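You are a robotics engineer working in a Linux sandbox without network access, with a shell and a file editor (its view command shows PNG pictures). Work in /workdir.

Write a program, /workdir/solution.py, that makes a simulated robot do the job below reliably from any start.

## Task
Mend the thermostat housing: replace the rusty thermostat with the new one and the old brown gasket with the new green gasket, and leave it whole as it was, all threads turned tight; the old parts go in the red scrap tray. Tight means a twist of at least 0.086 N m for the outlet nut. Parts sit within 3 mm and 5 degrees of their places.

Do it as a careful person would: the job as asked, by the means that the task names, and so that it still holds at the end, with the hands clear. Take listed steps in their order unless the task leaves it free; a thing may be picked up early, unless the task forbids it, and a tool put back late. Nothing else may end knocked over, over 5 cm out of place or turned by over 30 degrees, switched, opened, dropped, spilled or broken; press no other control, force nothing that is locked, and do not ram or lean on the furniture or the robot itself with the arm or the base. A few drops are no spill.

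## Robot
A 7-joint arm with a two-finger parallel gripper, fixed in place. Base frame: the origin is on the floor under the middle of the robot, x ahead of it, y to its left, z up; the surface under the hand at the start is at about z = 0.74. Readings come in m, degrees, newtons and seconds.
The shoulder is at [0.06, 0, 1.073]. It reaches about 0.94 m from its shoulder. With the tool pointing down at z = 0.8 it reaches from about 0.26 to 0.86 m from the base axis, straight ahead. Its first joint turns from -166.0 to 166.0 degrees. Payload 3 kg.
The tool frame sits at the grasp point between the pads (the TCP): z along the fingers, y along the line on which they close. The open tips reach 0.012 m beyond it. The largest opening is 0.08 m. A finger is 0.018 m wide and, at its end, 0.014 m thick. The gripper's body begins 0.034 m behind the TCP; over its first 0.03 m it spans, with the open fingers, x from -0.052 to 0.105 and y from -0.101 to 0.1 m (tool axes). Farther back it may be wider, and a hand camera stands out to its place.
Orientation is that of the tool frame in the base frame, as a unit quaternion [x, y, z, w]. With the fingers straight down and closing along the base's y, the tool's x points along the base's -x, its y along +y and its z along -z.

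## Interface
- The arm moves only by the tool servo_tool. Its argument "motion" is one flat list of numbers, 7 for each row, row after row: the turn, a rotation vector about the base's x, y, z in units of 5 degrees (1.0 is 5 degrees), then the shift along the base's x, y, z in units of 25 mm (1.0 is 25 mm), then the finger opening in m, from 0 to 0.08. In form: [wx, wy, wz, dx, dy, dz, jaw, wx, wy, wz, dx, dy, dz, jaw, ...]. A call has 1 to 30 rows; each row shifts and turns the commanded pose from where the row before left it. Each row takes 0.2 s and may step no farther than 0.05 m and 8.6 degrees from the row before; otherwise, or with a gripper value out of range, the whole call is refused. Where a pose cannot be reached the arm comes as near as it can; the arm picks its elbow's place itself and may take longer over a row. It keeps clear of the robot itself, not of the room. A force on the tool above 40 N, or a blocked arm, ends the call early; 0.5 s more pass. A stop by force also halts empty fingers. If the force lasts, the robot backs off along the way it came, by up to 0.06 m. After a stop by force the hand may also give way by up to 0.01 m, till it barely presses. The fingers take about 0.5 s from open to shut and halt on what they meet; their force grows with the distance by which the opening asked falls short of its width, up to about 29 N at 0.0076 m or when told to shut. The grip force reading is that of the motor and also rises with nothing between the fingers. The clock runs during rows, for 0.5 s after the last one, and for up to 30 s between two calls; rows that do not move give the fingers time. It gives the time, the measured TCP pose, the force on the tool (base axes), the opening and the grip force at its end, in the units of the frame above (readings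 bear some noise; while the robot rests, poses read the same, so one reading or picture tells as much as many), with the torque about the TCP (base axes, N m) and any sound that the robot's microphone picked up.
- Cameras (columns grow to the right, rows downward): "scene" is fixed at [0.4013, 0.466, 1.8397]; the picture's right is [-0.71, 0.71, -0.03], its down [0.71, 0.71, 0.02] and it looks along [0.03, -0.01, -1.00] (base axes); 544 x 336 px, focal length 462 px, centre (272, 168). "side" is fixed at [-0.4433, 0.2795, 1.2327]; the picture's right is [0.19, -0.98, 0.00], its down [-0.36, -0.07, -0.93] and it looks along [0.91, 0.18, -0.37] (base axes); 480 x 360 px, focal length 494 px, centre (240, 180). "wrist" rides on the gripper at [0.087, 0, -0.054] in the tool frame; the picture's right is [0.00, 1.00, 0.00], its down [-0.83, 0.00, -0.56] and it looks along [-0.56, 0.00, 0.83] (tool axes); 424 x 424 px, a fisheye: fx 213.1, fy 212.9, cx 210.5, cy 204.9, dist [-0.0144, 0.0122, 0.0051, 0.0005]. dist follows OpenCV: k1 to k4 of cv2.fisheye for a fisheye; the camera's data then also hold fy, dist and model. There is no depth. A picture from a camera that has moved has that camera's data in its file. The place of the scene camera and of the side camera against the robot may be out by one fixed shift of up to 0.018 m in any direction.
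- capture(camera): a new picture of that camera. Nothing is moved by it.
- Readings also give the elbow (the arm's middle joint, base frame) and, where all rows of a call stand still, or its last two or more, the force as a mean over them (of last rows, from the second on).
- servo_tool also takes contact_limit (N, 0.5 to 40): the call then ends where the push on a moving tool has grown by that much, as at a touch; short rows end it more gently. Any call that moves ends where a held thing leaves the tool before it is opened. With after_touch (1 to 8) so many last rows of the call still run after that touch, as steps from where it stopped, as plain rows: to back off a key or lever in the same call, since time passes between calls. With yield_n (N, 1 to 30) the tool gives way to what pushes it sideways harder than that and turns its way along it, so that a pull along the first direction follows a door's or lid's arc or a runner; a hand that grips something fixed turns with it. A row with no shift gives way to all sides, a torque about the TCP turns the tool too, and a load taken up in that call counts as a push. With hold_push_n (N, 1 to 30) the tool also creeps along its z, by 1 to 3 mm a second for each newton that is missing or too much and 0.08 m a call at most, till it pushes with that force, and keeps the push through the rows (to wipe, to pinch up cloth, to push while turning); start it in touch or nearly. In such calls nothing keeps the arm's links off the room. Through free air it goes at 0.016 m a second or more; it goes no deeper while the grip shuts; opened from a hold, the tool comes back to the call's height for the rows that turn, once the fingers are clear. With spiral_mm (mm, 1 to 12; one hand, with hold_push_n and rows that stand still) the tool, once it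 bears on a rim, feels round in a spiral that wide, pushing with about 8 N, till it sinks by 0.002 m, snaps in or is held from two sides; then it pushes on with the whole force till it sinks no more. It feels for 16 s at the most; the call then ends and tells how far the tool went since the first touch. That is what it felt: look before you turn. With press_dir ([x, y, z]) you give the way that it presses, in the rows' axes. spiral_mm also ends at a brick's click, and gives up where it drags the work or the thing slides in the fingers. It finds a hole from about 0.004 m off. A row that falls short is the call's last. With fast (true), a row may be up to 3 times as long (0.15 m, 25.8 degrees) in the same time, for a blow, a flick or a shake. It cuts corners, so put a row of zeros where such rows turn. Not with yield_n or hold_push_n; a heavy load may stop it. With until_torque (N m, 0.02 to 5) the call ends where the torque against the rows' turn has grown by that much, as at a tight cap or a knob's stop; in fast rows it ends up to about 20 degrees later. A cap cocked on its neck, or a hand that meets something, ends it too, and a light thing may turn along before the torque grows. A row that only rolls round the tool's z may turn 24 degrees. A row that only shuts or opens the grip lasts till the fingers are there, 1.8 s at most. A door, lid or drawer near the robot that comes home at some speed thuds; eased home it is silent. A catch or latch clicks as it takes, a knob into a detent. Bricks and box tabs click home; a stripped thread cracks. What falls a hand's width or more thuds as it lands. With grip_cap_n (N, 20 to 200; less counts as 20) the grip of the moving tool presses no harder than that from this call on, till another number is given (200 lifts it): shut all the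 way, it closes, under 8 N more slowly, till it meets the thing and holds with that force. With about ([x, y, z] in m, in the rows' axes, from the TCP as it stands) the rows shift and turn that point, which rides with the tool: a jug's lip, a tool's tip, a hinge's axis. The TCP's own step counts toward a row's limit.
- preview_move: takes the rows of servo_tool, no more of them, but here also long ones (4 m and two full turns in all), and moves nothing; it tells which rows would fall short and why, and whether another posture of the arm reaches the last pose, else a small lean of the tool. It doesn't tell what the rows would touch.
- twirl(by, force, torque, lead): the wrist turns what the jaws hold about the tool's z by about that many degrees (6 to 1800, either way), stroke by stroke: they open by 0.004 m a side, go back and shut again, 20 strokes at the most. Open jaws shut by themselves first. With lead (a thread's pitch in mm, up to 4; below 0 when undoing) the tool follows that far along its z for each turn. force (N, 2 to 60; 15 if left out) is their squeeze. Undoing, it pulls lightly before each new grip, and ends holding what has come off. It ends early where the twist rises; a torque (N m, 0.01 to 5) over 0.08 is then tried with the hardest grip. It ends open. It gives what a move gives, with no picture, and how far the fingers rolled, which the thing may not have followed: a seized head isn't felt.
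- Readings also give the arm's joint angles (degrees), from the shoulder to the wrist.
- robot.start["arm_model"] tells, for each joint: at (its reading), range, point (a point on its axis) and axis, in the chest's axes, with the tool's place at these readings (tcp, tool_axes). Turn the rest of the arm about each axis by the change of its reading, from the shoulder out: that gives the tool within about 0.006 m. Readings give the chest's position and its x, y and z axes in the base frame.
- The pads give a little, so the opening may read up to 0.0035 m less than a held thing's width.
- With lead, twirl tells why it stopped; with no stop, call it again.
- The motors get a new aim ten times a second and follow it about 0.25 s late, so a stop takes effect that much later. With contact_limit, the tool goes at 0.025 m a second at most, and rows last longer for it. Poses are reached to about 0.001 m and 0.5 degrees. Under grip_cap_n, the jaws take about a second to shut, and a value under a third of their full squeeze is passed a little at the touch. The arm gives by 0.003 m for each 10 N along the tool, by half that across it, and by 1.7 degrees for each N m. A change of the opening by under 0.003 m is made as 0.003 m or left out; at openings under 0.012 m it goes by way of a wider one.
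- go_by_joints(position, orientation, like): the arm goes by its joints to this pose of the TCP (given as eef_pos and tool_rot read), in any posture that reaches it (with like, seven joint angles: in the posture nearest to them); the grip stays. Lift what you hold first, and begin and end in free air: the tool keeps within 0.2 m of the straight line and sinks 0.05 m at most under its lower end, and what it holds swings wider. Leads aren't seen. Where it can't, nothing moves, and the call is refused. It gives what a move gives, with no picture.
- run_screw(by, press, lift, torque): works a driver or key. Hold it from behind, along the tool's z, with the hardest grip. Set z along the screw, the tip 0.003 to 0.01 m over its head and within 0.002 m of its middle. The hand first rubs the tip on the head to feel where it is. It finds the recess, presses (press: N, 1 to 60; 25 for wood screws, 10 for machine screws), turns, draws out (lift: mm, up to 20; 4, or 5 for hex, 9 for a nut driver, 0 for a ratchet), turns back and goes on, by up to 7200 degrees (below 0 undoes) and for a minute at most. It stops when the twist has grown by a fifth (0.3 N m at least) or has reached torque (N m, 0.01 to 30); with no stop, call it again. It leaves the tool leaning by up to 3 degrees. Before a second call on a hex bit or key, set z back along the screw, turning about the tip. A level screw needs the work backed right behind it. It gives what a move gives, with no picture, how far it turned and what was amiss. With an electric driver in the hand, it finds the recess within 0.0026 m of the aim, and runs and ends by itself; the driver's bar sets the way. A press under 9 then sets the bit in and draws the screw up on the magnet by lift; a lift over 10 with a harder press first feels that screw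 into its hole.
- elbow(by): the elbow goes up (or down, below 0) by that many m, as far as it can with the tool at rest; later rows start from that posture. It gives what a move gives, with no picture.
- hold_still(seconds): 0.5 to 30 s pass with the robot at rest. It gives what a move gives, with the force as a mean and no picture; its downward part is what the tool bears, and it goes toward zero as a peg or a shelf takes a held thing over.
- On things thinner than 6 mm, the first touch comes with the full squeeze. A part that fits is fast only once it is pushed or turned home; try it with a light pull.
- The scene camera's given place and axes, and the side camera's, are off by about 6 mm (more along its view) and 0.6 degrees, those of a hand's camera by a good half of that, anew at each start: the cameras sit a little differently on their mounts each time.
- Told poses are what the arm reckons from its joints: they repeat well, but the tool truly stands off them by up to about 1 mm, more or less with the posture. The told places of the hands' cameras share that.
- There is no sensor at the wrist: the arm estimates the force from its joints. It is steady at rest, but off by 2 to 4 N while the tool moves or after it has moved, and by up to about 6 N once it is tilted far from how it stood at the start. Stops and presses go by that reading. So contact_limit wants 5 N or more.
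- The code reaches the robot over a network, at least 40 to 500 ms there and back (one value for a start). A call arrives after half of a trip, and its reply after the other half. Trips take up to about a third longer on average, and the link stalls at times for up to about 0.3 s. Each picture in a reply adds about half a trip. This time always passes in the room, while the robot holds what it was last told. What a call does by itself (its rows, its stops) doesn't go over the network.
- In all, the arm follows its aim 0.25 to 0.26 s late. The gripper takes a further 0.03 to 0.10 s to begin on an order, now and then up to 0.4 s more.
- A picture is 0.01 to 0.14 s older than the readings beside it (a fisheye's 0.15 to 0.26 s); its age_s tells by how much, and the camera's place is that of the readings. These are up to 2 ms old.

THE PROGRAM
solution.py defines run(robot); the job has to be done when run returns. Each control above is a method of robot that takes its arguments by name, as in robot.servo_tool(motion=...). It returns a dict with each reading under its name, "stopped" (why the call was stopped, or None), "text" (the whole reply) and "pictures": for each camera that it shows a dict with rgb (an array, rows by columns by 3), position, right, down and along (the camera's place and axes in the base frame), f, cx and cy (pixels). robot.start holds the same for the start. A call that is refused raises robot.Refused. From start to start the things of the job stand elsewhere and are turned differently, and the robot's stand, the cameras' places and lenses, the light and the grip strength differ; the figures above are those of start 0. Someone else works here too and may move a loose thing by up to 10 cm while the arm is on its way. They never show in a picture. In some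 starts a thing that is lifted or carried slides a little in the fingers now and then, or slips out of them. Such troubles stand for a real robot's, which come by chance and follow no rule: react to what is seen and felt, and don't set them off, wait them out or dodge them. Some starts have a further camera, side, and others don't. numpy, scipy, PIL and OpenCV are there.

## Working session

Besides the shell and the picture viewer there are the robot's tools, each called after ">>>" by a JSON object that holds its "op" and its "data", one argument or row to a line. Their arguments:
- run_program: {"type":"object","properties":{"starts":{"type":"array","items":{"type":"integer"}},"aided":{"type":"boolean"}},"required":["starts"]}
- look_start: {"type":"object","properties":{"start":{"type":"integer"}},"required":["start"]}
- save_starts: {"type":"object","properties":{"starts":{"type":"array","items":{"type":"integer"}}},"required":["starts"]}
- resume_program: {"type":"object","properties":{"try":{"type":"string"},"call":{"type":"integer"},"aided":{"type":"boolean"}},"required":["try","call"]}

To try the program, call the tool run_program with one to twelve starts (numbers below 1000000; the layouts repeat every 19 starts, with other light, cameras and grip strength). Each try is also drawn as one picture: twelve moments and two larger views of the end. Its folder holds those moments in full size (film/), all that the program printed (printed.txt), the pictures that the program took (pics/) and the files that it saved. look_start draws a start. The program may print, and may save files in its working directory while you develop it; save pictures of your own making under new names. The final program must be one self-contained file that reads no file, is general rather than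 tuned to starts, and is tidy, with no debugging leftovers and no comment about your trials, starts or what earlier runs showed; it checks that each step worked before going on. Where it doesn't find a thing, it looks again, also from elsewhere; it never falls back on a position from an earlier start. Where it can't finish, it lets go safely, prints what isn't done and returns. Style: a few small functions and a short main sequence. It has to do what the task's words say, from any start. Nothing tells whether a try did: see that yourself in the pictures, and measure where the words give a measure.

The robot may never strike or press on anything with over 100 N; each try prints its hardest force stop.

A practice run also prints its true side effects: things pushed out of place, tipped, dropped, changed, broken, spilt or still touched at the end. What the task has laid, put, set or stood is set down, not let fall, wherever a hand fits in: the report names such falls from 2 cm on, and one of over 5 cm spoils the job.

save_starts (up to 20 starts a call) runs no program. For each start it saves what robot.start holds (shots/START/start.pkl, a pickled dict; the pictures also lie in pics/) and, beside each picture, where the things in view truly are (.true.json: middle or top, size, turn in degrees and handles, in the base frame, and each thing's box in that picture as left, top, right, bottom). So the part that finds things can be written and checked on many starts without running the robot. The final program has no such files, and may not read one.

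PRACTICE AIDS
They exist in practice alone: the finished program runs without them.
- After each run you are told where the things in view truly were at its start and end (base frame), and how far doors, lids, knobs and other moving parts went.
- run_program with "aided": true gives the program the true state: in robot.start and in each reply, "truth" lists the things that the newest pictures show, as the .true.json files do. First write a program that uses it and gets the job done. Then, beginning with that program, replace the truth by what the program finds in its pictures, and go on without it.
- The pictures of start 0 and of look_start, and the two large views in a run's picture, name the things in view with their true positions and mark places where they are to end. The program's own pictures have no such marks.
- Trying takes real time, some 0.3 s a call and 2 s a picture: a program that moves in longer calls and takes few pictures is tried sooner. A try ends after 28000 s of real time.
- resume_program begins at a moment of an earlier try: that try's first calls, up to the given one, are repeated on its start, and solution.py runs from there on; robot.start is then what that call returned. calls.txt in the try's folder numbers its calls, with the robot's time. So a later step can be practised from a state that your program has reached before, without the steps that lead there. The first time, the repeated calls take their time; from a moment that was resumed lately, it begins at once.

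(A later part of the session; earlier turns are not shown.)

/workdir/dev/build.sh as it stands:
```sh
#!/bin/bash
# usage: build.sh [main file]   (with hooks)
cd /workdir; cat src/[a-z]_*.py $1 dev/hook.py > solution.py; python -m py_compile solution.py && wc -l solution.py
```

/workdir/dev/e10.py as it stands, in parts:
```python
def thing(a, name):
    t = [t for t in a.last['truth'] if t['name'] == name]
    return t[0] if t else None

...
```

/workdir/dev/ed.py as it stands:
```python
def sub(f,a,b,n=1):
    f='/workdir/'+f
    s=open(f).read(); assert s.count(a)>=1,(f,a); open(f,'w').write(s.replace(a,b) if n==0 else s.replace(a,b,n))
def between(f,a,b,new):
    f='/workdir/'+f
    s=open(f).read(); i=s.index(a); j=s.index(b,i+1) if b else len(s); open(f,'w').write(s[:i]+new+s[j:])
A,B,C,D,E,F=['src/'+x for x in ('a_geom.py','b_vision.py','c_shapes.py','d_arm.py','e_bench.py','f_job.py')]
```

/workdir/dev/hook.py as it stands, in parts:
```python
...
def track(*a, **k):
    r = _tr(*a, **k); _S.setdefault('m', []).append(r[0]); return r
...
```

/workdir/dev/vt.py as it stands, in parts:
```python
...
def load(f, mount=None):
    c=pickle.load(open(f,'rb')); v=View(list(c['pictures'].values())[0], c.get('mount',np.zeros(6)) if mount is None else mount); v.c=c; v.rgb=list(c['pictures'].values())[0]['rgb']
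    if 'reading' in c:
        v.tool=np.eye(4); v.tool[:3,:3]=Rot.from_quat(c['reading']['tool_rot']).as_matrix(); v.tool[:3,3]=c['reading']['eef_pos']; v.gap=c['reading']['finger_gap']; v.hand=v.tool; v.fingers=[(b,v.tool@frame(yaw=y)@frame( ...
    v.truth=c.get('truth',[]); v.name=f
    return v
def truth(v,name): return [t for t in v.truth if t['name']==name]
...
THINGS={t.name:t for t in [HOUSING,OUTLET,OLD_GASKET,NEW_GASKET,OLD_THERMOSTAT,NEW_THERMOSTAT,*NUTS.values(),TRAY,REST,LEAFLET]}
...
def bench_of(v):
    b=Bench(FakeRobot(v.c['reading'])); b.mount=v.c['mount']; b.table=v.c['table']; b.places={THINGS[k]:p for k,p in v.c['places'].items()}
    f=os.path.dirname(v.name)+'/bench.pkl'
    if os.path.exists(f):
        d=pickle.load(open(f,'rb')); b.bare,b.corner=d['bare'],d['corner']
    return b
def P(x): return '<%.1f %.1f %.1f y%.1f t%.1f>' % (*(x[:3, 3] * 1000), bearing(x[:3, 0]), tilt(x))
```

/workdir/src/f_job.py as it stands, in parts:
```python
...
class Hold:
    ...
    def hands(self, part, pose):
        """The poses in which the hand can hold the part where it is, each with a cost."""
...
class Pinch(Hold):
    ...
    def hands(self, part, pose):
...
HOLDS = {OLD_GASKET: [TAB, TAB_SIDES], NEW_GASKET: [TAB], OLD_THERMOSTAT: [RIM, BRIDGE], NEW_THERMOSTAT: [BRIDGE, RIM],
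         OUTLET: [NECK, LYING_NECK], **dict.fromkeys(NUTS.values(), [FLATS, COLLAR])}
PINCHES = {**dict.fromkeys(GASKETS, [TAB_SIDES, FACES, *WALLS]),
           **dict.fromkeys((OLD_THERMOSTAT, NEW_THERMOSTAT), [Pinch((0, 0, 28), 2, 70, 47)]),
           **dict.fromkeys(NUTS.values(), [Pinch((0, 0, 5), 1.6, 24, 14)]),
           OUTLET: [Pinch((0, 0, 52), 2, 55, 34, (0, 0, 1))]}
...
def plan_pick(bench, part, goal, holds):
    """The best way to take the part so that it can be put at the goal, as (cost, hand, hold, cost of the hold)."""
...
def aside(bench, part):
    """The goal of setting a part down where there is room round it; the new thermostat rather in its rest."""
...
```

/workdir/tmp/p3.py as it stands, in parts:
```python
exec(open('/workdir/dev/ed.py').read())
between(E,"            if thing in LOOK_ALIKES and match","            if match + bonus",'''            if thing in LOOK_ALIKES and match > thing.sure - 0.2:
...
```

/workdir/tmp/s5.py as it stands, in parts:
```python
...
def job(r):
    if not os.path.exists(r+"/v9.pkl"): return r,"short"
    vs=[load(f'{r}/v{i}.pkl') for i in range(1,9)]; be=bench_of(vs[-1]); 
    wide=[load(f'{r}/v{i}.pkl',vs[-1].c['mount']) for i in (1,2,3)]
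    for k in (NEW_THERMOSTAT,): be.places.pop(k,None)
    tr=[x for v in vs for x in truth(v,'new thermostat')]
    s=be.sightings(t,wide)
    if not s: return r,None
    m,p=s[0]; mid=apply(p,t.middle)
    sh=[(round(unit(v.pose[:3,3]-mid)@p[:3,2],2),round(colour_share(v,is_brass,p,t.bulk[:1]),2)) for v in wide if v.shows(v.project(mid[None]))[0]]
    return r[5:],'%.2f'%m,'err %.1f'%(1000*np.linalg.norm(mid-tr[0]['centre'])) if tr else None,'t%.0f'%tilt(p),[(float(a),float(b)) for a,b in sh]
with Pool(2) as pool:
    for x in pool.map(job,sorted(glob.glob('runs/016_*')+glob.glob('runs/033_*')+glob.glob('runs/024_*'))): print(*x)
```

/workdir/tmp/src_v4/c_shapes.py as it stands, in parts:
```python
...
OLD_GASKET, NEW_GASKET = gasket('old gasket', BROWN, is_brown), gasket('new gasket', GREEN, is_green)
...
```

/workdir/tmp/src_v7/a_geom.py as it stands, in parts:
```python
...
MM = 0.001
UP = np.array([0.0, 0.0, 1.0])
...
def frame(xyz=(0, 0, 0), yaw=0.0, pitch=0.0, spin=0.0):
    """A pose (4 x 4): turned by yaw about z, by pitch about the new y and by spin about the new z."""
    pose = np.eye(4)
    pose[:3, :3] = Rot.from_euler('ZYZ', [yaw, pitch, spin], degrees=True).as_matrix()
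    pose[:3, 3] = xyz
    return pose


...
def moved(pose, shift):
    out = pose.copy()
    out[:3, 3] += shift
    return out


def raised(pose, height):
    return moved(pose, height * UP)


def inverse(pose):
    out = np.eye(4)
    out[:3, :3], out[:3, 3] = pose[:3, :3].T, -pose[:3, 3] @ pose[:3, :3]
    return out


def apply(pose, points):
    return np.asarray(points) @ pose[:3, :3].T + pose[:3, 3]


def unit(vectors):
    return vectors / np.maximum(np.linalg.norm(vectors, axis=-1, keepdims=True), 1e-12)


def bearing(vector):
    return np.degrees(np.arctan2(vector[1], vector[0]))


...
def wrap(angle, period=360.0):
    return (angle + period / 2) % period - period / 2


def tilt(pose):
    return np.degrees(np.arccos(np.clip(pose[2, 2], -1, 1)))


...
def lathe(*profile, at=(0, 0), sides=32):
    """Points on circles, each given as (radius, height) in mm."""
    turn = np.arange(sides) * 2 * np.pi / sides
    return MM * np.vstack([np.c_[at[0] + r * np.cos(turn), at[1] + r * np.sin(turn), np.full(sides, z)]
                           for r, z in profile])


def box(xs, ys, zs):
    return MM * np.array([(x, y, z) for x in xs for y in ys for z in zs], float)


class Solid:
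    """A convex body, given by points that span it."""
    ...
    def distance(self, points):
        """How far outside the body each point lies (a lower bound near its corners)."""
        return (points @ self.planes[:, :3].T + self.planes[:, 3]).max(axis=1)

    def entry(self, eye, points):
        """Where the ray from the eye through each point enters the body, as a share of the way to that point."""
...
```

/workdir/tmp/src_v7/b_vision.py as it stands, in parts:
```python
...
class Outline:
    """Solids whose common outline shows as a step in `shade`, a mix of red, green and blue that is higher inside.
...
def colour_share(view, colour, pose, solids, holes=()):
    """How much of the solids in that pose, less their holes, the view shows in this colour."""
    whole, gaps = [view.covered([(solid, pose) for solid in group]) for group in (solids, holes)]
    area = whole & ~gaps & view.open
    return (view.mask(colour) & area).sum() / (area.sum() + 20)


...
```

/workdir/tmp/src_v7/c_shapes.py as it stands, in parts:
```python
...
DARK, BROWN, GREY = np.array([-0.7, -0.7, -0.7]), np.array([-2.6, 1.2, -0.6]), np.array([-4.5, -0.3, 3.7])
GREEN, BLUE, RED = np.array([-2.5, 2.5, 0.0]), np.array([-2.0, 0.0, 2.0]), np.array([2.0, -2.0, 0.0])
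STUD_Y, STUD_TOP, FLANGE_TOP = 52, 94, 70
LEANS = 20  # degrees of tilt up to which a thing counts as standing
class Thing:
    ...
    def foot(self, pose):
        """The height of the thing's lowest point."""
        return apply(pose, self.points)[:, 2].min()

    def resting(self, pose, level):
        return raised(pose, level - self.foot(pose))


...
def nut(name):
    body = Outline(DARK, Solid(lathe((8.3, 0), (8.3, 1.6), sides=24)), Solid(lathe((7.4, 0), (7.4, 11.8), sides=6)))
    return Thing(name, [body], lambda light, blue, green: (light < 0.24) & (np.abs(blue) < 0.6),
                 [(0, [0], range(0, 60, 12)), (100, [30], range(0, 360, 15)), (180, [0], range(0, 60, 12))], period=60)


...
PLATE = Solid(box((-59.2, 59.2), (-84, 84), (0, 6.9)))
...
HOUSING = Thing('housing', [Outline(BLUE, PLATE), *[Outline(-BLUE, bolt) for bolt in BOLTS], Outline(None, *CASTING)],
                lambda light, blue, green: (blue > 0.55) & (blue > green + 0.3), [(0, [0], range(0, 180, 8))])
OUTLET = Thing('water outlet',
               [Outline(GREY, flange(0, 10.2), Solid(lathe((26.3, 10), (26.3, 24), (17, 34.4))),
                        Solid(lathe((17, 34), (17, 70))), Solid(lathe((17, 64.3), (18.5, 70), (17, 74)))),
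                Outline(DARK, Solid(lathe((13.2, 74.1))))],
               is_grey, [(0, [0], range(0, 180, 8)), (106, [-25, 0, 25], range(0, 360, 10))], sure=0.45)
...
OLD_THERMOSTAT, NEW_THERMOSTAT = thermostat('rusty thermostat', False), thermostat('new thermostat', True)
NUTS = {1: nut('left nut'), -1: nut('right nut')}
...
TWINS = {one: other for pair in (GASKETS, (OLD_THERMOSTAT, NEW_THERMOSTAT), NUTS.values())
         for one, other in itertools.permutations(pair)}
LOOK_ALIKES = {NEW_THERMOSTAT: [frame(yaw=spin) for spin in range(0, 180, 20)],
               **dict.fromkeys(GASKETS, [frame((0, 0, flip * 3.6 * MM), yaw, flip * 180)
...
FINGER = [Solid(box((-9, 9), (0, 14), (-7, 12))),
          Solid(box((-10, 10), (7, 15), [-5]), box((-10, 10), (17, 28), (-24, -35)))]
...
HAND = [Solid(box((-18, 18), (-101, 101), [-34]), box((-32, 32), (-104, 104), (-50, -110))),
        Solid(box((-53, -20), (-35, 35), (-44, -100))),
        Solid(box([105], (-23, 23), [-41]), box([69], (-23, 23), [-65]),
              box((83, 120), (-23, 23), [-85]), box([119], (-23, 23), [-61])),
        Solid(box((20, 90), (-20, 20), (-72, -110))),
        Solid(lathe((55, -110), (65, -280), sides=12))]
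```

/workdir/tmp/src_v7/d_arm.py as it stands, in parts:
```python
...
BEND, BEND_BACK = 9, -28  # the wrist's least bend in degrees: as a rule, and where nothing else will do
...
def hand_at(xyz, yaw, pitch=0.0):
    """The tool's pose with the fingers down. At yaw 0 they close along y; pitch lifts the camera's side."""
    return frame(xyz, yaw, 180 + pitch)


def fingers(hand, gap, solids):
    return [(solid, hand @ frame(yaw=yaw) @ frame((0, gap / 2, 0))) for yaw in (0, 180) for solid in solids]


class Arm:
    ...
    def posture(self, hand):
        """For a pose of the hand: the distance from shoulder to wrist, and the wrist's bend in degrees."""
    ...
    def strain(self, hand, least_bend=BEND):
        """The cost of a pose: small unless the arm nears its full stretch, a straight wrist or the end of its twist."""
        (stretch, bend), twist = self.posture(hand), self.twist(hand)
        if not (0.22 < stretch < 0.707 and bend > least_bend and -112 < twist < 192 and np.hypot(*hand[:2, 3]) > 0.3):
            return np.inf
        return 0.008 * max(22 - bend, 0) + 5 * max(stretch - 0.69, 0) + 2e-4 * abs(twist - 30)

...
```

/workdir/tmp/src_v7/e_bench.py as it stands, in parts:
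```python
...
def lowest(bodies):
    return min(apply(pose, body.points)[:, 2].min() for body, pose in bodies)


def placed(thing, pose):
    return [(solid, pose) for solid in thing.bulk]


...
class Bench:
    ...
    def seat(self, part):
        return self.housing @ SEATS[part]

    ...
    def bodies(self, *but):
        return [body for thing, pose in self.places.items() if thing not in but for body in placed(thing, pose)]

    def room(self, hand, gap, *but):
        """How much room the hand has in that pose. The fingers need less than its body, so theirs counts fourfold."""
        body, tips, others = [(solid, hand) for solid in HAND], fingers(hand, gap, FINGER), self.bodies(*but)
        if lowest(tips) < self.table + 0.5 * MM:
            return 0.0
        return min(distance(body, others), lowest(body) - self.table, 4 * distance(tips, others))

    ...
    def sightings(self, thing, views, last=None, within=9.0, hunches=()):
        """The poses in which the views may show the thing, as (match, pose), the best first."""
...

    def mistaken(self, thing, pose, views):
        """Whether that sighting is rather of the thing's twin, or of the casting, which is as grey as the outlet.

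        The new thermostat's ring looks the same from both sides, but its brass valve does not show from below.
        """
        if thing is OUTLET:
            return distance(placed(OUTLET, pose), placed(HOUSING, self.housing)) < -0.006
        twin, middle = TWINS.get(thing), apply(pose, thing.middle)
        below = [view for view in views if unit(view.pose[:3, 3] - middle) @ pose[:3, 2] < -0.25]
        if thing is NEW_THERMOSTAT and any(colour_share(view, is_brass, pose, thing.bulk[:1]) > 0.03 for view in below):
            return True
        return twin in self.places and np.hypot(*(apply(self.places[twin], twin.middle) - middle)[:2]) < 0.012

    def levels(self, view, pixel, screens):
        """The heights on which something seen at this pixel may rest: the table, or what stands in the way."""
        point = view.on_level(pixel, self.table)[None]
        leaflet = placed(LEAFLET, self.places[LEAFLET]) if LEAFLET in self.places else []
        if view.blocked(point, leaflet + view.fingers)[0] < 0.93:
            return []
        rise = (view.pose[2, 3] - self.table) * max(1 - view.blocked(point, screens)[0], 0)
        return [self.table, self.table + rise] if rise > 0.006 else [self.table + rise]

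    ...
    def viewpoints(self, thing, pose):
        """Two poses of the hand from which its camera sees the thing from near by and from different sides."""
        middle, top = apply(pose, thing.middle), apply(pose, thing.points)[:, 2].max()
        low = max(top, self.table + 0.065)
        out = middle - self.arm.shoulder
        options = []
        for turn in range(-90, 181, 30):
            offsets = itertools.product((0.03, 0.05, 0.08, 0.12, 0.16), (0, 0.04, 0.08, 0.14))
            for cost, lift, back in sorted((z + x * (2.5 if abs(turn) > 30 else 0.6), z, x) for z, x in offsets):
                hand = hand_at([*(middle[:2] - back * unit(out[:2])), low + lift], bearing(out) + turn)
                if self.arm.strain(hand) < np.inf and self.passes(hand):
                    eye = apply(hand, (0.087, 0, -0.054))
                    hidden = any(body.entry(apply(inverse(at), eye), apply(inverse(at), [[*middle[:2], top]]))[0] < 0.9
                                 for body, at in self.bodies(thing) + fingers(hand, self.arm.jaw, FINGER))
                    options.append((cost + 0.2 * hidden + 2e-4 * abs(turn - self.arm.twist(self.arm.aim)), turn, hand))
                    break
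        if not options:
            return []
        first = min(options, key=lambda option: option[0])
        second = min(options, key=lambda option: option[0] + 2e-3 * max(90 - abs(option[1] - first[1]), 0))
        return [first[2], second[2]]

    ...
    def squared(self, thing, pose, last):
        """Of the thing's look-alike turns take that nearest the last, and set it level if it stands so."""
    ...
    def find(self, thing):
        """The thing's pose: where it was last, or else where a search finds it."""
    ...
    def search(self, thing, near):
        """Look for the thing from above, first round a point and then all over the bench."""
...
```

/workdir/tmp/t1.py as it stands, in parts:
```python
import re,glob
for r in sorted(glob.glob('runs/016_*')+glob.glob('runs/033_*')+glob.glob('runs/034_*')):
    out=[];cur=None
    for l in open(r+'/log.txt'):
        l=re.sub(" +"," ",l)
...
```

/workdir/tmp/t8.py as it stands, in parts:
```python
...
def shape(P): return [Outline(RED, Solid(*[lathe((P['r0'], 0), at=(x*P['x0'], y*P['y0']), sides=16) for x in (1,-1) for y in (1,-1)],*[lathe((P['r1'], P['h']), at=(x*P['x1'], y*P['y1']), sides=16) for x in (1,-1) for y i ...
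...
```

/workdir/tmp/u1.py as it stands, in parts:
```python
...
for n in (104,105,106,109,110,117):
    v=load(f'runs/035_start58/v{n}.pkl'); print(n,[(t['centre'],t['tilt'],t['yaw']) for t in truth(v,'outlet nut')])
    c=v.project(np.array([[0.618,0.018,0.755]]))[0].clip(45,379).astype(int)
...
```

View /workdir/tmp/m.png

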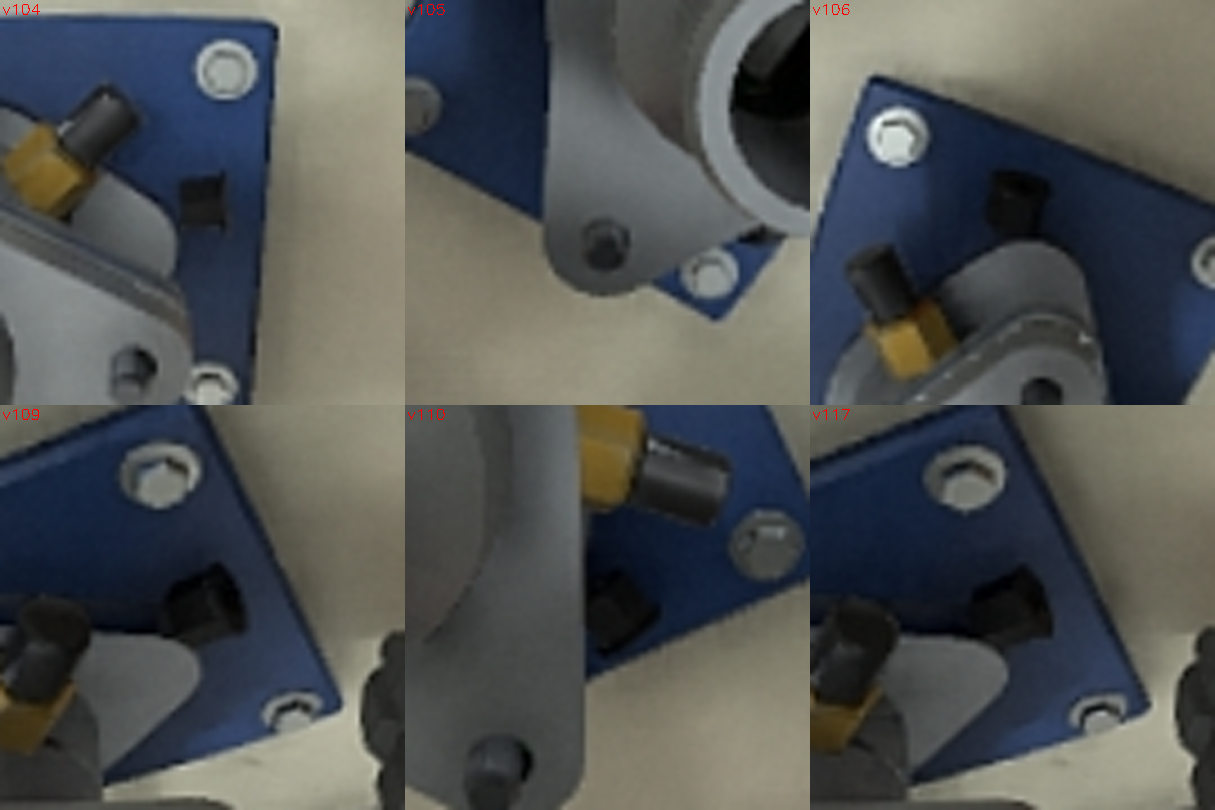

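```bash
cd /workdir && cat > tmp/u2.py <<'E'
exec(open('/workdir/dev/vt.py').read())
import time
t=NUTS[1]
for shade in (DARK,np.array([-0.4,-0.4,-1.6]),np.array([-0.2,-0.2,-2.4]),np.array([0,-0.5,-3.0])):
    t.shape[0].shade=shade; print(shade)
    for ns in ((104,105,106),(109,110),(113,114,115),(116,117),(124,125)):
        vs=[load(f'runs/035_start58/v{i}.pkl') for i in ns]; be=bench_of(vs[-1]); last=be.places.get(t) if len(ns)==2 else None
        s=be.sightings(t,vs,last,0.06 if len(ns)==2 else 9)
        print('  ',ns,[('%.2f'%m,(1000*apply(p,t.middle)).round(0).tolist(),int(tilt(p))) for m,p in s[:3]])
vs=[load(f'runs/035_start58/v{i}.pkl') for i in (109,110)]; be=bench_of(vs[-1])
pose=frame((0,0,0),-90,95,30); pose[:3,3]=np.array([0.618,0.018,0.755])-apply(pose,t.middle); be.places[t]=pose
be.places[t]=track(t.shape,pose,vs,(2,2,1,5,5,8),be.bodies(t))[1]; print(P(be.places[t]),P(be.housing))
for holds in (HOLDS,PINCHES):
    t0=time.time(); pl=plan_pick(be,t,aside(be,t),holds); print(pl and (pl[0],P(pl[1]),be.room(pl[1],0.024,t),be.arm.posture(pl[1])),time.time()-t0)
E
python tmp/u2.py
```

```text
[-0.7 -0.7 -0.7]
   (104, 105, 106) [('0.51', [651.0, 231.0, 754.0], 99), ('0.50', [619.0, 16.0, 749.0], 173), ('0.48', [594.0, -2.0, 787.0], 98)]
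   (109, 110) [('0.50', [619.0, 18.0, 752.0], 176), ('0.17', [603.0, -18.0, 789.0], 179), ('0.17', [603.0, -18.0, 791.0], 100)]
   (113, 114, 115) [('0.52', [617.0, 19.0, 754.0], 176), ('0.49', [651.0, 235.0, 749.0], 99), ('0.49', [650.0, 232.0, 751.0], 98)]
   (116, 117) [('0.50', [616.0, 19.0, 758.0], 0), ('0.49', [617.0, 18.0, 757.0], 175), ('0.49', [616.0, 18.0, 755.0], 177)]
   (124, 125) [('0.56', [626.0, -45.0, 887.0], 166), ('0.14', [631.0, 7.0, 826.0], 1)]
[-0.4 -0.4 -1.6]
   (104, 105, 106) [('0.57', [618.0, 16.0, 758.0], 98), ('0.56', [618.0, 16.0, 745.0], 103), ('0.56', [618.0, 16.0, 748.0], 173)]
   (109, 110) [('0.62', [618.0, 18.0, 753.0], 175), ('0.41', [591.0, -13.0, 788.0], 102), ('0.30', [592.0, -11.0, 785.0], 177)]
   (113, 114, 115) [('0.56', [617.0, 19.0, 754.0], 176), ('0.52', [648.0, 230.0, 755.0], 100), ('0.46', [624.0, -45.0, 890.0], 179)]
   (116, 117) [('0.56', [617.0, 18.0, 756.0], 176), ('0.55', [616.0, 18.0, 756.0], 177), ('0.55', [616.0, 19.0, 758.0], 0)]
   (124, 125) [('0.56', [626.0, -45.0, 887.0], 166), ('0.14', [631.0, 7.0, 826.0], 1)]
[-0.2 -0.2 -2.4]
   (104, 105, 106) [('0.76', [617.0, 18.0, 753.0], 93), ('0.71', [618.0, 18.0, 749.0], 92), ('0.56', [618.0, 17.0, 751.0], 174)]
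   (109, 110) [('0.64', [618.0, 18.0, 752.0], 175), ('0.48', [590.0, -13.0, 787.0], 98), ('0.41', [588.0, -14.0, 785.0], 178)]
   (113, 114, 115) [('0.62', [616.0, 19.0, 754.0], 178), ('0.51', [648.0, 229.0, 755.0], 100), ('0.47', [628.0, -45.0, 889.0], 104)]
   (116, 117) [('0.58', [617.0, 18.0, 755.0], 177), ('0.56', [617.0, 18.0, 755.0], 176), ('0.55', [618.0, 19.0, 755.0], 103)]
   (124, 125) [('0.56', [626.0, -45.0, 887.0], 166), ('0.14', [631.0, 7.0, 826.0], 1)]
[ 0.  -0.5 -3. ]
   (104, 105, 106) [('0.77', [617.0, 18.0, 753.0], 93), ('0.71', [618.0, 18.0, 749.0], 92), ('0.56', [618.0, 15.0, 752.0], 0)]
   (109, 110) [('0.65', [618.0, 18.0, 753.0], 173), ('0.52', [590.0, -13.0, 787.0], 97), ('0.42', [589.0, -12.0, 787.0], 0)]
   (113, 114, 115) [('0.65', [616.0, 19.0, 754.0], 178), ('0.49', [626.0, -53.0, 891.0], 0), ('0.48', [624.0, -46.0, 890.0], 179)]
   (116, 117) [('0.59', [617.0, 18.0, 755.0], 177), ('0.57', [618.0, 18.0, 755.0], 103), ('0.55', [617.0, 18.0, 755.0], 177)]
   (124, 125) [('0.56', [626.0, -45.0, 887.0], 166), ('0.15', [630.0, 7.0, 826.0], 0)]
<616.6 23.5 755.2 y15.2 t95.2> <629.4 -50.0 739.7 y-0.1 t0.0>
(np.float64(1.949718132413163), '<615.1 24.4 763.2 y-64.0 t135.0>', np.float64(0.007301974619782617), (np.float64(0.4577728288828482), np.float64(11.920581635118575))) 1.2057445049285889
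(np.float64(1.7254542014858913), '<615.0 22.2 763.2 y-60.0 t135.0>', np.float64(0.006302658121221126), (np.float64(0.44970209174406106), np.float64(7.264531191442172))) 9.634852647781372
```

```bash
cd /workdir && python - <<'E'
exec(open('dev/ed.py').read())
between(C,'TWINS = ','LOOK_ALIKES','''TWINS = {OLD_GASKET: [NEW_GASKET], NEW_GASKET: [OLD_GASKET], OLD_THERMOSTAT: [NEW_THERMOSTAT],
         NEW_THERMOSTAT: [OLD_THERMOSTAT], **{NUTS[side]: [NUTS[-side], OUTLET] for side in NUTS}}
''')
between(E,'    def mistaken(','    def levels(','''    def mistaken(self, thing, pose, views):
        """Whether that sighting is rather of something like the thing, or of the thing turned over.

        The casting is as grey as the outlet, and the outlet's bore as dark as a nut. The new thermostat's ring looks
        the same from both sides, but its brass valve does not show from below.
        """
        if thing is OUTLET:
            return distance(placed(OUTLET, pose), placed(HOUSING, self.housing)) < -0.006
        middle = apply(pose, thing.middle)
        below = [view for view in views if unit(view.pose[:3, 3] - middle) @ pose[:3, 2] < -0.25]
        if thing is NEW_THERMOSTAT and any(colour_share(view, is_brass, pose, thing.bulk[:1]) > 0.03 for view in below):
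            return True
        return any(np.hypot(*(apply(self.places[twin], twin.middle) - middle)[:2]) < 0.012
                   for twin in TWINS.get(thing, ()) if twin in self.places)

''')
sub(E,'''                    hidden = any(body.entry(apply(inverse(at), eye), apply(inverse(at), [[*middle[:2], top]]))[0] < 0.9
''','''                    hidden = any(body.entry(apply(inverse(at), eye), apply(inverse(at), crown)).min() < 0.9
''')
sub(E,'''        low = max(top, self.table + 0.065)
''','''        low, crown = max(top, self.table + 0.065), [*middle[:2], top] + box((-6, 6), (-6, 6), [0])
''')
E
cat > tmp/u3.py <<'E'
import re,sys
from multiprocessing import Pool
exec(open('/workdir/dev/vt.py').read())
SH=(DARK,np.array([-0.2,-0.2,-2.4]))
def cases():
    for r in sorted(glob.glob('runs/016_*')[:5]+glob.glob('runs/024_*')+glob.glob('runs/03[45]_*')):
        for l in open(r+'/log.txt'):
            m=re.search(r'sightings +(\w+_nut) \[(v\d+ v\d+[ v\d]*)\]( <)?',l)
            if m: yield r,m[1].replace('_',' '),[int(x[1:]) for x in m[2].split()],bool(m[3])
def job(c):
    r,n,ns,close=c; t=THINGS[n]
    vs=[load(f'{r}/v{i}.pkl') for i in ns]; be=bench_of(vs[-1]); tr=[np.array(x['centre']) for v in vs for x in truth(v,'outlet nut')]
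    if not vs[-1].truth: return None
    out=[]
    for sh in SH:
        t.shape[0].shade=sh; s=be.sightings(t,vs,be.places[t],0.06) if close else be.sightings(t,vs)
        e=[min([np.linalg.norm(apply(p,t.middle)-c) for c in tr]+[1]) for m,p in s]
        good=[(m,x) for (m,p),x in zip(s,e) if x<0.006]; bad=[m for (m,p),x in zip(s,e) if x>0.015]
        out.append((good[0][0] if good else 0, max(bad+[0]), good[0][1]*1000 if good else 0))
    return r[5:],n,ns,close,np.array(out)
C=list(cases()); print(len(C),flush=True)
with Pool(2) as pool: R=[x for x in pool.map(job,C,2) if x]
pickle.dump(R,open('tmp/u3.pkl','wb'))
for close in (True,False):
    M=np.array([x[4] for x in R if x[3]==close]); k=M[:,:,0].max(1)>0
    for i in (0,1): print(close,i,len(M),'true',np.percentile(M[k,i,0],[0,2,10,50]),'phantom',np.percentile(M[:,i,1],[50,90,98,100]),'err',np.percentile(M[k,i,2],[50,90,100]))
for x in R:
    o=x[4]
    if (o[:,0].max()>0 and o[:,0].min()<0.62) or o[:,1].max()>0.5: print(x[0],x[1],x[2],o.ravel())
E
timeout 560 python tmp/u3.py
```

```text
425
True 0 384 true [0.5  0.85 0.91 0.95] phantom [0.   0.38 0.44 0.56] err [0.69 1.29 3.94]
True 1 384 true [0.58 0.86 0.91 0.95] phantom [0.   0.43 0.52 0.58] err [0.69 1.28 2.59]
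False 0 33 true [0.45 0.46 0.55 0.87] phantom [0.4  0.54 0.67 0.73] err [1.67 2.8  3.3 ]
False 1 33 true [0.45 0.51 0.61 0.85] phantom [0.47 0.55 0.63 0.73] err [1.79 2.81 5.15]
016_start6 right nut [72, 73] [0.9  0.48 1.06 0.9  0.53 1.06]
016_start8 left nut [76, 77] [0.93 0.36 0.33 0.93 0.52 0.32]
024_start22 left nut [10, 11] [0.58 0.28 0.76 0.56 0.28 5.15]
024_start25 left nut [10, 11] [0.9  0.73 1.67 0.9  0.73 1.68]
024_start25 right nut [18, 19] [0.91 0.45 1.8  0.91 0.51 1.79]
024_start26 left nut [94, 95] [0.91 0.58 2.62 0.91 0.58 2.65]
024_start26 left nut [102, 103] [0.89 0.35 0.34 0.89 0.52 0.32]
024_start27 left nut [8, 9] [0.95 0.34 0.86 0.95 0.52 0.86]
024_start28 right nut [15, 16] [0.84 0.48 2.44 0.84 0.51 2.58]
024_start31 left nut [10, 11] [0.   0.47 0.   0.   0.58 0.  ]
024_start31 left nut [22, 23, 24] [0.   0.45 0.   0.   0.5  0.  ]
024_start32 right nut [15, 16] [0.85 0.33 1.07 0.85 0.52 1.05]
024_start32 left nut [85, 86] [0.45 0.64 0.97 0.45 0.49 1.11]
024_start32 left nut [102, 103] [0.9  0.3  2.8  0.9  0.52 2.8 ]
024_start32 right nut [115, 116] [0.87 0.55 1.88 0.84 0.55 2.03]
034_start38 left nut [71, 72] [0.93 0.35 0.43 0.93 0.55 0.43]
034_start45 left nut [8, 9] [0.91 0.39 1.38 0.91 0.53 1.37]
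034_start53 right nut [13, 14] [0.95 0.55 0.49 0.96 0.58 0.52]
035_start54 right nut [13, 14] [0.91 0.51 1.05 0.91 0.53 1.04]
035_start54 right nut [15, 16, 17] [0.56 0.35 1.22 0.56 0.47 1.22]
035_start58 left nut [104, 105, 106] [0.48 0.51 3.3  0.76 0.54 1.94]
035_start58 left nut [109, 110] [0.5  0.17 3.06 0.64 0.48 2.59]
035_start58 left nut [113, 114, 115] [0.52 0.49 2.18 0.62 0.51 2.6 ]
035_start58 left nut [116, 117] [0.5  0.42 3.94 0.58 0.52 1.07]
035_start58 left nut [118, 119] [0.51 0.44 3.56 0.6  0.48 1.67]
035_start58 left nut [120, 121] [0.5  0.27 1.63 0.6  0.55 0.8 ]
035_start61 right nut [13, 14] [0.97 0.4  0.91 0.97 0.53 0.91]
035_start63 left nut [72, 73] [0.92 0.56 0.38 0.93 0.42 0.37]
035_start65 left nut [70, 71] [0.9  0.34 0.66 0.9  0.51 0.66]
```

```bash
cd /workdir && cat > tmp/u4.py <<'E'
from multiprocessing import Pool
exec(open('/workdir/dev/vt.py').read())
R=pickle.load(open('tmp/u3.pkl','rb'))
for t in NUTS.values(): t.shape[0].shade=np.array([-0.2,-0.2,-2.4])
def job(x):
    r,n,ns,close,o=x; t=THINGS[n]
    vs=[load(f'runs/{r}/v{i}.pkl') for i in ns]; be=bench_of(vs[-1]); tr=[np.array(x['centre']) for v in vs for x in truth(v,'outlet nut')]
    s=be.sightings(t,vs,be.places[t],0.06) if close else be.sightings(t,vs)
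    bad=[(m,p) for m,p in s if min([np.linalg.norm(apply(p,t.middle)-c) for c in tr]+[1])>0.015][:1]
    return [(r,ns,'%.2f'%m,(1000*apply(inverse(be.housing)@p,t.middle)).round(0).tolist(),int(tilt(p)),'%.1f'%(1000*distance(placed(t,p),placed(HOUSING,be.housing)))) for m,p in bad]
with Pool(2) as pool:
    for y in pool.map(job,[x for x in R if x[4][1,1]>0.47]):
        for x in y: print(*x)
E
python tmp/u4.py
```

```text
016_start14 [83, 84] 0.48 [-5.0, 42.0, 103.0] 101 2.1
016_start6 [72, 73] 0.53 [-44.0, 40.0, 50.0] 101 -1.2
016_start8 [76, 77] 0.52 [-38.0, 34.0, 53.0] 100 2.8
024_start24 [15, 16] 0.49 [-49.0, 3.0, 74.0] 177 6.0
024_start25 [10, 11] 0.73 [-11.0, -45.0, 97.0] 0 1.1
024_start25 [18, 19] 0.51 [-45.0, -3.0, 81.0] 100 4.7
024_start26 [94, 95] 0.58 [29.0, 40.0, 14.0] 99 0.2
024_start26 [102, 103] 0.52 [-38.0, 35.0, 49.0] 98 -1.9
024_start27 [8, 9] 0.52 [-37.0, 34.0, 53.0] 104 3.1
024_start28 [15, 16] 0.51 [-14.0, 42.0, 100.0] 99 7.7
024_start29 [10, 11] 0.50 [-22.0, 37.0, 8.0] 99 -3.4
024_start31 [10, 11] 0.58 [-27.0, 41.0, 13.0] 0 -1.7
024_start31 [22, 23, 24] 0.50 [-30.0, 46.0, 12.0] 0 -1.0
024_start31 [42, 43, 44] 0.49 [-24.0, 45.0, 6.0] 179 -2.3
024_start32 [15, 16] 0.52 [-57.0, -2.0, 79.0] 101 10.3
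024_start32 [85, 86] 0.49 [-12.0, 294.0, 8.0] 102 30.0
024_start32 [102, 103] 0.52 [-40.0, 43.0, 40.0] 0 -7.1
024_start32 [115, 116] 0.55 [-9.0, 41.0, 96.0] 174 3.7
034_start35 [8, 9] 0.50 [-42.0, 7.0, 77.0] 100 1.3
034_start38 [71, 72] 0.55 [-37.0, 34.0, 53.0] 98 1.6
034_start45 [8, 9] 0.53 [-37.0, 35.0, 53.0] 98 2.5
034_start51 [13, 14] 0.49 [1.0, -63.0, 101.0] 107 0.3
034_start53 [13, 14] 0.58 [1.0, -63.0, 101.0] 103 0.2
035_start54 [13, 14] 0.53 [1.0, -63.0, 100.0] 0 0.2
035_start54 [15, 16, 17] 0.47 [-24.0, 52.0, 7.0] 98 -3.4
035_start58 [104, 105, 106] 0.54 [-36.0, 42.0, 40.0] 96 -4.5
035_start58 [109, 110] 0.48 [-39.0, 37.0, 47.0] 98 -2.2
035_start58 [113, 114, 115] 0.51 [18.0, 280.0, 15.0] 100 30.0
035_start58 [116, 117] 0.52 [-39.0, 38.0, 48.0] 102 -1.0
035_start58 [118, 119] 0.48 [-39.0, 37.0, 47.0] 100 -1.7
035_start58 [120, 121] 0.55 [-39.0, 37.0, 48.0] 100 -1.7
035_start61 [13, 14] 0.53 [1.0, -63.0, 101.0] 105 0.0
035_start62 [74, 75, 76] 0.47 [-45.0, -1.0, 79.0] 0 3.6
035_start64 [70, 71] 0.50 [-38.0, 35.0, 50.0] 104 -1.3
035_start65 [8, 9] 0.49 [-37.0, 34.0, 53.0] 99 1.9
035_start65 [70, 71] 0.51 [-37.0, 36.0, 50.0] 101 -1.1
```

```bash
cd /workdir && python - <<'E'
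exec(open('dev/ed.py').read())
sub(C,'body = Outline(DARK, Solid(lathe((8.3, 0)','body = Outline(BLACK, Solid(lathe((8.3, 0)')
sub(C,'''STUD_Y, STUD_TOP''','''BLACK = np.array([-0.2, -0.2, -2.4])  # stands out from the blue plate too
STUD_Y, STUD_TOP''')
between(E,'    def mistaken(','        below = [','''    def mistaken(self, thing, pose, views):
        """Whether that sighting is rather of something like the thing, or of the thing turned over.

        The casting is as grey as the outlet. The outlet's bore and the caps halfway up the casting are as dark as
        a nut. The new thermostat's ring looks the same from both sides, but its brass valve does not show from below.
        """
        if thing is OUTLET:
            return distance(placed(OUTLET, pose), placed(HOUSING, self.housing)) < -0.006
        middle = apply(pose, thing.middle)
        if thing in NUTS.values() and 0.03 < middle[2] - self.table < 0.068:
            return True
''')
E
awk 'length>120' src/*.py; dev/res.sh 035_start58:690:9:13
```

```text
1803 solution.py
```

>>> {"op": "resume_program", "data": {
  "try": "035_start58",
  "call": 690,
  "aided": true
}}

```text
start 58: the program ran to its end; ended at 1243 s after 38 calls; force stops 0; side effects: none; picture: runs/036_start58/film.png
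truly, at the start (base frame, m): new thermostat middle [0.735, -0.228, 0.765], turned 168.0 degrees; new green gasket middle [0.562, -0.385, 0.749], turned -90.0 degrees; water outlet middle [0.63, -0.05, 0.85], turned -90.0 degrees; outlet nut middle [0.63, 0.002, 0.829], turned -90.0 degrees; outlet nut middle [0.63, -0.102, 0.829], turned -90.0 degrees; old brown gasket middle [0.62, -0.05, 0.819], turned -90.0 degrees; red scrap tray inside top [0.63, 0.24, 0.744], turned -90.0 degrees; thermostat rest middle [0.59, -0.24, 0.756], turned -90.0 degrees
truly, at the end (base frame, m): new thermostat middle [0.63, -0.049, 0.805], turned -91.0 degrees; new green gasket middle [0.62, -0.051, 0.819], turned -90.0 degrees; water outlet middle [0.629, -0.049, 0.85], turned -90.0 degrees; outlet nut middle [0.618, 0.018, 0.755], turned -174.0 degrees; outlet nut middle [0.43, -0.25, 0.746], turned -60.0 degrees; rusty thermostat middle [0.62, 0.238, 0.768], turned -20.0 degrees; old brown gasket middle [0.63, 0.196, 0.753], turned 150.0 degrees; red scrap tray inside top [0.63, 0.24, 0.744], turned -90.0 degrees; leaflet middle [0.872, 0.076, 0.873], turned -99.0 degrees; red scrap tray middle [0.63, 0.24, 0.755], turned -90.0 degrees; thermostat rest middle [0.59, -0.24, 0.756], turned -90.0 degrees
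Stopped: the left nut lies where the hand cannot take it. Not done: fit and tighten the left nut; fit and tighten the right nut; leave the old gasket in the tray; leave the rusty thermostat in the tray
```

```bash
cd /workdir; sed 's/  */ /g' runs/036_start58/log.txt | cut -c1-230 | head -60
```

```text
 0 0.0 > fit_nut 1
 0 0.0 > search left_nut [0.6294 -0.05 0.7397]
 3 1155.0 look v0 <629.5 -50.4 939.4 y174.8 t179.9> gap 0.0799
 6 1160.3 look v1 <629.9 -50.2 940.5 y-65.2 t179.7> gap 0.0799
 9 1167.7 look v2 <629.8 -50.6 940.3 y104.8 t179.6> gap 0.0799
 9 1167.7 = sightings left_nut [v0 v1 v2] -> [[0.4907 <652.2 232.3 755.2 y-32.1 t98.6>] [0.4766 <652.4 241.1 749.1 y-34.9 t97.0>] [0.4301 <440.1 -243.9 750.7 y25.1 t0.2>] [0.4184 <446.8 -242.0 759.4 y-55.1 t100.1>] ..113] (5.4s)
 9 1167.7 > inspect left_nut <652.2 232.3 755.2 y-32.1 t98.6> 0
 12 1178.5 look v3 <647.7 229.1 835.0 y111.1 t179.8> gap 0.0799
 15 1183.9 look v4 <647.6 229.1 835.0 y-128.8 t179.9> gap 0.0799
 15 1183.9 = sightings left_nut [v3 v4] <652.2 232.3 755.2 y-32.1 t98.6> 0.06 -> [[0.2006 <631.5 232.1 752.0 y175.1 t98.9>] [0.1916 <654.3 234.6 751.2 y-29.2 t99.3>] [0.1512 <632.5 234.0 742.8 y-19.0 t0.4>] [0.09759 <630.4 237.3 7
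 15 1183.9 = sightings left_nut [v4] <652.2 232.3 755.2 y-32.1 t98.6> 0.2 -> [[0.226 <581.1 216.0 754.4 y-32.9 t100.0>] [0.1779 <580.7 218.4 748.1 y-34.6 t100.0>] [0.15 <652.3 232.2 755.2 y-30.4 t98.6>]] (0.4s)
 15 1183.9 > inspect left_nut <440.1 -243.9 750.7 y25.1 t0.2> 0
 18 1192.0 look v5 <439.5 -244.6 835.5 y177.6 t179.7> gap 0.0799
 21 1196.6 look v6 <440.0 -244.8 835.1 y87.6 t179.8> gap 0.0799
 21 1196.6 = sightings left_nut [v5 v6] <440.1 -243.9 750.7 y25.1 t0.2> 0.06 -> [] (0.5s)
 21 1196.6 = sightings left_nut [v6] <440.1 -243.9 750.7 y25.1 t0.2> 0.2 -> [[0.09147 <440.9 -242.7 750.7 y25.2 t0.2>] [0.06408 <589.1 -206.0 748.2 y-49.5 t100.0>] [0.06074 <579.0 -210.3 751.5 y-118.4 t179.9>] [0.05889 <576.2 -206
 24 1202.7 look v7 <559.5 -51.0 1040.3 y179.8 t179.7> gap 0.0799
 27 1207.3 look v8 <579.9 168.9 1040.3 y179.8 t179.7> gap 0.0799
 30 1214.2 look v9 <580.0 -301.3 1039.7 y179.8 t179.7> gap 0.0799
 30 1214.2 = sightings left_nut [v7 v8 v9] -> [[0.5946 <616.5 19.0 759.6 y-156.4 t174.9>] [0.4932 <616.2 31.7 750.5 y39.1 t104.7>] [0.4249 <617.7 33.1 748.3 y35.0 t103.1>] [0.4162 <648.4 226.5 750.9 y11.7 t0.1>] ..77] (4.0s)
 30 1214.2 > inspect left_nut <616.5 19.0 759.6 y-156.4 t174.9> 0.04455
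 33 1224.4 look v10 <538.6 14.1 834.7 y-178.1 t179.6> gap 0.0799
 36 1229.2 look v11 <619.0 16.0 884.7 y92.1 t179.7> gap 0.0799
 36 1229.2 = sightings left_nut [v10 v11] <616.5 19.0 759.6 y-156.4 t174.9> 0.06 -> [[0.6187 <616.9 16.1 756.8 y-156.2 t168.7>] [0.347 <617.1 32.8 755.1 y20.8 t101.6>] [0.3194 <630.2 22.3 744.3 y-171.5 t98.4>] [0.2853 <627.2 26.9 
 36 1229.2 = inspect -> <616.9 16.1 756.8 y-156.2 t168.7> (1.2s)
 36 1229.2 = search -> <616.9 16.1 756.8 y-156.2 t168.7> (12.9s)
 36 1229.2 = strokes_up 1 -> None (12.9s)
 36 1229.2 = plan_pick left_nut -> None (0.1s)
 36 1229.2 = plan_pick left_nut -> None (3.0s)
 36 1229.2 = plan_pick left_nut -> None (7.1s)
 36 1229.2 ! fit_nut Stuck the left nut lies where the hand cannot take it
 36 1229.2 > withdraw 
 38 1243.1 end
```

```bash
cd /workdir && cat > tmp/u5.py <<'E'
from multiprocessing import Pool
exec(open('/workdir/dev/vt.py').read())
t=NUTS[1]
v=load('runs/036_start58/v11.pkl'); be=bench_of(v); H=be.housing
def job(xy):
    x,y=xy; z=7 if abs(x)<59 and abs(y)<84 else 0
    pose=H@frame((x*MM,y*MM,z*MM)); be.places[t]=pose
    if distance(placed(t,pose),placed(HOUSING,H))<-0.001: return xy,'inside'
    out=[]
    for yaw in range(0,360,15):
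        for pitch in (-50,-40,-30,-15,0,15,30,38,45,52,60):
            for roll in (0,-15,15):
                h=hand_at(apply(pose,(0,0,0.007)),yaw,pitch)@frame(yaw=90,pitch=roll,spin=-90)@frame((0,0,-0.009))
                tips=lowest(fingers(h,0.024,FINGER)); h=raised(h,max(pose[2,3]+0.001-tips,0))
                body=[(s,h) for s in HAND]; o=be.bodies(t)
                rb=min(distance(body,o),lowest(body)-be.table)
                if rb<0: continue
                rf=distance(fingers(h,0.024,FINGER),o)
                out.append((min(rb,4*rf),yaw,pitch,roll,rb,rf,be.arm.strain(h,BEND_BACK)<np.inf))
    out.sort(reverse=True); f=lambda o:'%.1f y%d p%d r%d body %.1f fing %.1f %s'%(o[0]*1000,*o[1:4],o[4]*1000,o[5]*1000,o[6])
    return xy,[f(o) for o in out[:2]+[o for o in out if o[6]][:1]+[o for o in out if o[6] and o[3]==0][:1]]
with Pool(2) as pool:
    for r in pool.imap(job,[(-12,68),(0,74),(-30,55),(-48,20),(-46,0),(30,45),(45,25),(0,-74),(-30,-55),(30,-45),(-70,0),(0,95)]): print(*r,flush=True)
E
timeout 560 python tmp/u5.py
```

```text
(-12, 68) ['4.4 y90 p52 r-15 body 5.2 fing 1.1 True', '4.4 y120 p52 r-15 body 5.2 fing 1.1 True', '4.4 y90 p52 r-15 body 5.2 fing 1.1 True', '4.4 y135 p45 r0 body 4.9 fing 1.1 True']
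(0, 74) ['8.5 y120 p30 r15 body 8.5 fing 2.7 True', '8.1 y60 p30 r-15 body 8.1 fing 2.7 True', '8.5 y120 p30 r15 body 8.5 fing 2.7 True', '4.4 y120 p45 r0 body 5.5 fing 1.1 True']
(-30, 55) ['4.4 y90 p52 r-15 body 5.2 fing 1.1 True', '4.4 y90 p45 r-15 body 7.9 fing 1.1 True', '4.4 y90 p52 r-15 body 5.2 fing 1.1 True', '4.4 y120 p52 r0 body 7.8 fing 1.1 True']
(-48, 20) ['4.4 y210 p52 r15 body 5.2 fing 1.1 False', '4.4 y195 p52 r15 body 5.2 fing 1.1 False', '-22.3 y150 p52 r15 body 5.2 fing -5.6 True', '-24.8 y120 p52 r0 body 0.4 fing -6.2 True']
(-46, 0) ['4.4 y195 p52 r15 body 5.1 fing 1.1 False', '4.4 y165 p52 r-15 body 5.0 fing 1.1 False', '-23.3 y120 p52 r-15 body 2.9 fing -5.8 True']
(30, 45) ['4.4 y15 p30 r-15 body 9.2 fing 1.1 True', '4.4 y90 p45 r15 body 4.5 fing 1.1 True', '4.4 y15 p30 r-15 body 9.2 fing 1.1 True', '-8.1 y60 p52 r0 body 6.2 fing -2.0 True']
(45, 25) ['-52.4 y0 p15 r-15 body 0.1 fing -13.1 True', '-53.5 y0 p30 r-15 body 0.5 fing -13.4 True', '-52.4 y0 p15 r-15 body 0.1 fing -13.1 True']
(0, -74) ['4.4 y300 p52 r-15 body 5.2 fing 1.1 True', '4.4 y285 p52 r-15 body 5.2 fing 1.1 True', '4.4 y300 p52 r-15 body 5.2 fing 1.1 True', '2.6 y315 p38 r0 body 6.7 fing 0.6 True']
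(-30, -55) ['4.4 y240 p52 r15 body 5.2 fing 1.1 False', '4.4 y270 p45 r15 body 7.0 fing 1.1 True', '4.4 y270 p45 r15 body 7.0 fing 1.1 True', '4.3 y240 p45 r0 body 4.3 fing 1.1 True']
(30, -45) ['4.4 y345 p45 r15 body 6.5 fing 1.1 True', '4.4 y345 p38 r15 body 8.1 fing 1.1 True', '4.4 y345 p45 r15 body 6.5 fing 1.1 True', '-15.4 y270 p52 r0 body 2.1 fing -3.8 True']
(-70, 0) ['13.1 y225 p38 r15 body 13.9 fing 3.3 False', '13.1 y135 p38 r-15 body 14.7 fing 3.3 False', '-13.3 y135 p30 r0 body 2.3 fing -3.3 True', '-13.3 y135 p30 r0 body 2.3 fing -3.3 True']
(0, 95) ['7.7 y90 p30 r-15 body 8.7 fing 1.9 True', '7.7 y90 p30 r15 body 8.9 fing 1.9 True', '7.7 y90 p30 r-15 body 8.7 fing 1.9 True', '6.1 y90 p30 r0 body 6.1 fing 3.1 True']
```

```bash
cd /workdir && cat > tmp/u6.py <<'E'
from multiprocessing import Pool
exec(open('/workdir/dev/vt.py').read())
t=NUTS[1]
v=load(sys.argv[1]); be=bench_of(v); H=be.housing
be.places[OUTLET]=be.seat(OUTLET)
def feasible(h,hold,way):
    if be.arm.strain(h,hold.bend)==np.inf or tilt(h)<=128: return False
    return all(be.room(moved(h,d*way),hold.opening,t)>=0.003 for d in (0,0.025,0.05))
def job(xy):
    x,y=xy; z=7 if abs(x)<59 and abs(y)<84 else 0
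    pose=t.resting(H@frame((x*MM,y*MM,0),40,98,30),be.table+z*MM); pose[:2,3]+=(apply(H,(x*MM,y*MM,0))-apply(pose,t.middle))[:2]; be.places[t]=pose
    if distance(placed(t,pose),placed(HOUSING,H))<-0.001: return '#'
    hold=PINCHES[t][0]; hs=[h for c,h in hold.hands(t,pose) if be.arm.strain(h,hold.bend)<np.inf and be.room(h,hold.opening,t)>=0.003]
    if any(feasible(h,hold,UP) for h in hs): return '.'
    if any(feasible(h,hold,-h[:3,2]) for h in hs): return 'a'
    return 'X'
xs=range(-90,91,18); ys=range(100,-101,-14)
with Pool(2) as pool:
    for y in ys: print('%4d'%y,*pool.map(job,[(x,y) for x in xs]),flush=True)
E
timeout 570 python tmp/u6.py runs/036_start58/v11.pkl
```

```text
 100 . . . . . . . . . . .
  86 . . # # # # # # # . .
  72 . . # # . # . # # . .
  58 . . . . # # a . . X .
  44 . . . a # # # a . X X
  30 . X X X # # # X X X X
  16 . X X # # # # # X X X
   2 . X X # # # # # # X X
 -12 . . X # # # # # X X X
 -26 . . X X # # # # X X X
 -40 . . . a X # # X X X .
 -54 . . . . # # # a . . .
 -68 . . # # X # . # # . .
 -82 . . . . . . . . . . .
 -96 . . . . X . . . . . .
```

```bash
cd /workdir && python - <<'E'
exec(open('dev/ed.py').read())
between(E,'    def squared(','    def find(','''    def squared(self, thing, pose, last):
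        """Of the thing's look-alike turns take that nearest the last, and set it level if it stands so."""
        middle, plate = apply(pose, thing.middle), apply(self.housing, PLATE.points)[:, 2].max()
        over_plate = PLATE.distance(apply(inverse(self.housing), [[*middle[:2], plate]]))[0] < MM
        if thing in NUTS.values() and over_plate:
            pose = thing.resting(pose, max(thing.foot(pose), plate))
        yaw = bearing(pose[:3, 0])
        like = bearing(last[:3, 0]) + wrap(yaw - bearing(last[:3, 0]), thing.period)
        if tilt(pose) > min(LEANS, 0.2 / thing.radius):
            return pose @ frame(yaw=like - yaw) if tilt(pose) < LEANS else pose
        level = frame((0, 0, self.table if abs(pose[2, 3] - self.table) < 0.003 else pose[2, 3]), like)
        level[:2, 3] = (middle - apply(level, thing.middle))[:2]
        return level

''')
E
awk 'length>120' src/*.py; dev/res.sh 035_start58:690:9:13
```

```text
1807 solution.py
```

>>> {"op": "resume_program", "data": {
  "try": "035_start58",
  "call": 690,
  "aided": true
}}

```text
start 58: the program ran to its end; ended at 1858 s after 467 calls; force stops 0; side effects: none; picture: runs/037_start58/film.png
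truly, at the start (base frame, m): new thermostat middle [0.735, -0.228, 0.765], turned 168.0 degrees; new green gasket middle [0.562, -0.385, 0.749], turned -90.0 degrees; water outlet middle [0.63, -0.05, 0.85], turned -90.0 degrees; outlet nut middle [0.63, 0.002, 0.829], turned -90.0 degrees; outlet nut middle [0.63, -0.102, 0.829], turned -90.0 degrees; old brown gasket middle [0.62, -0.05, 0.819], turned -90.0 degrees; red scrap tray inside top [0.63, 0.24, 0.744], turned -90.0 degrees; thermostat rest middle [0.59, -0.24, 0.756], turned -90.0 degrees
truly, at the end (base frame, m): new green gasket middle [0.62, -0.051, 0.819], turned -90.0 degrees; water outlet middle [0.629, -0.05, 0.85], turned -90.0 degrees; outlet nut middle [0.63, 0.002, 0.829], turned 136.0 degrees; outlet nut middle [0.63, -0.102, 0.829], turned -26.0 degrees; rusty thermostat middle [0.62, 0.238, 0.768], turned -20.0 degrees; old brown gasket middle [0.63, 0.196, 0.753], turned 150.0 degrees; red scrap tray inside top [0.63, 0.24, 0.744], turned -90.0 degrees; red scrap tray middle [0.63, 0.24, 0.755], turned -90.0 degrees; leaflet middle [0.872, 0.076, 0.873], turned -99.0 degrees
The thermostat and the gasket are replaced, both nuts are tight and the old parts lie in the tray.
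```

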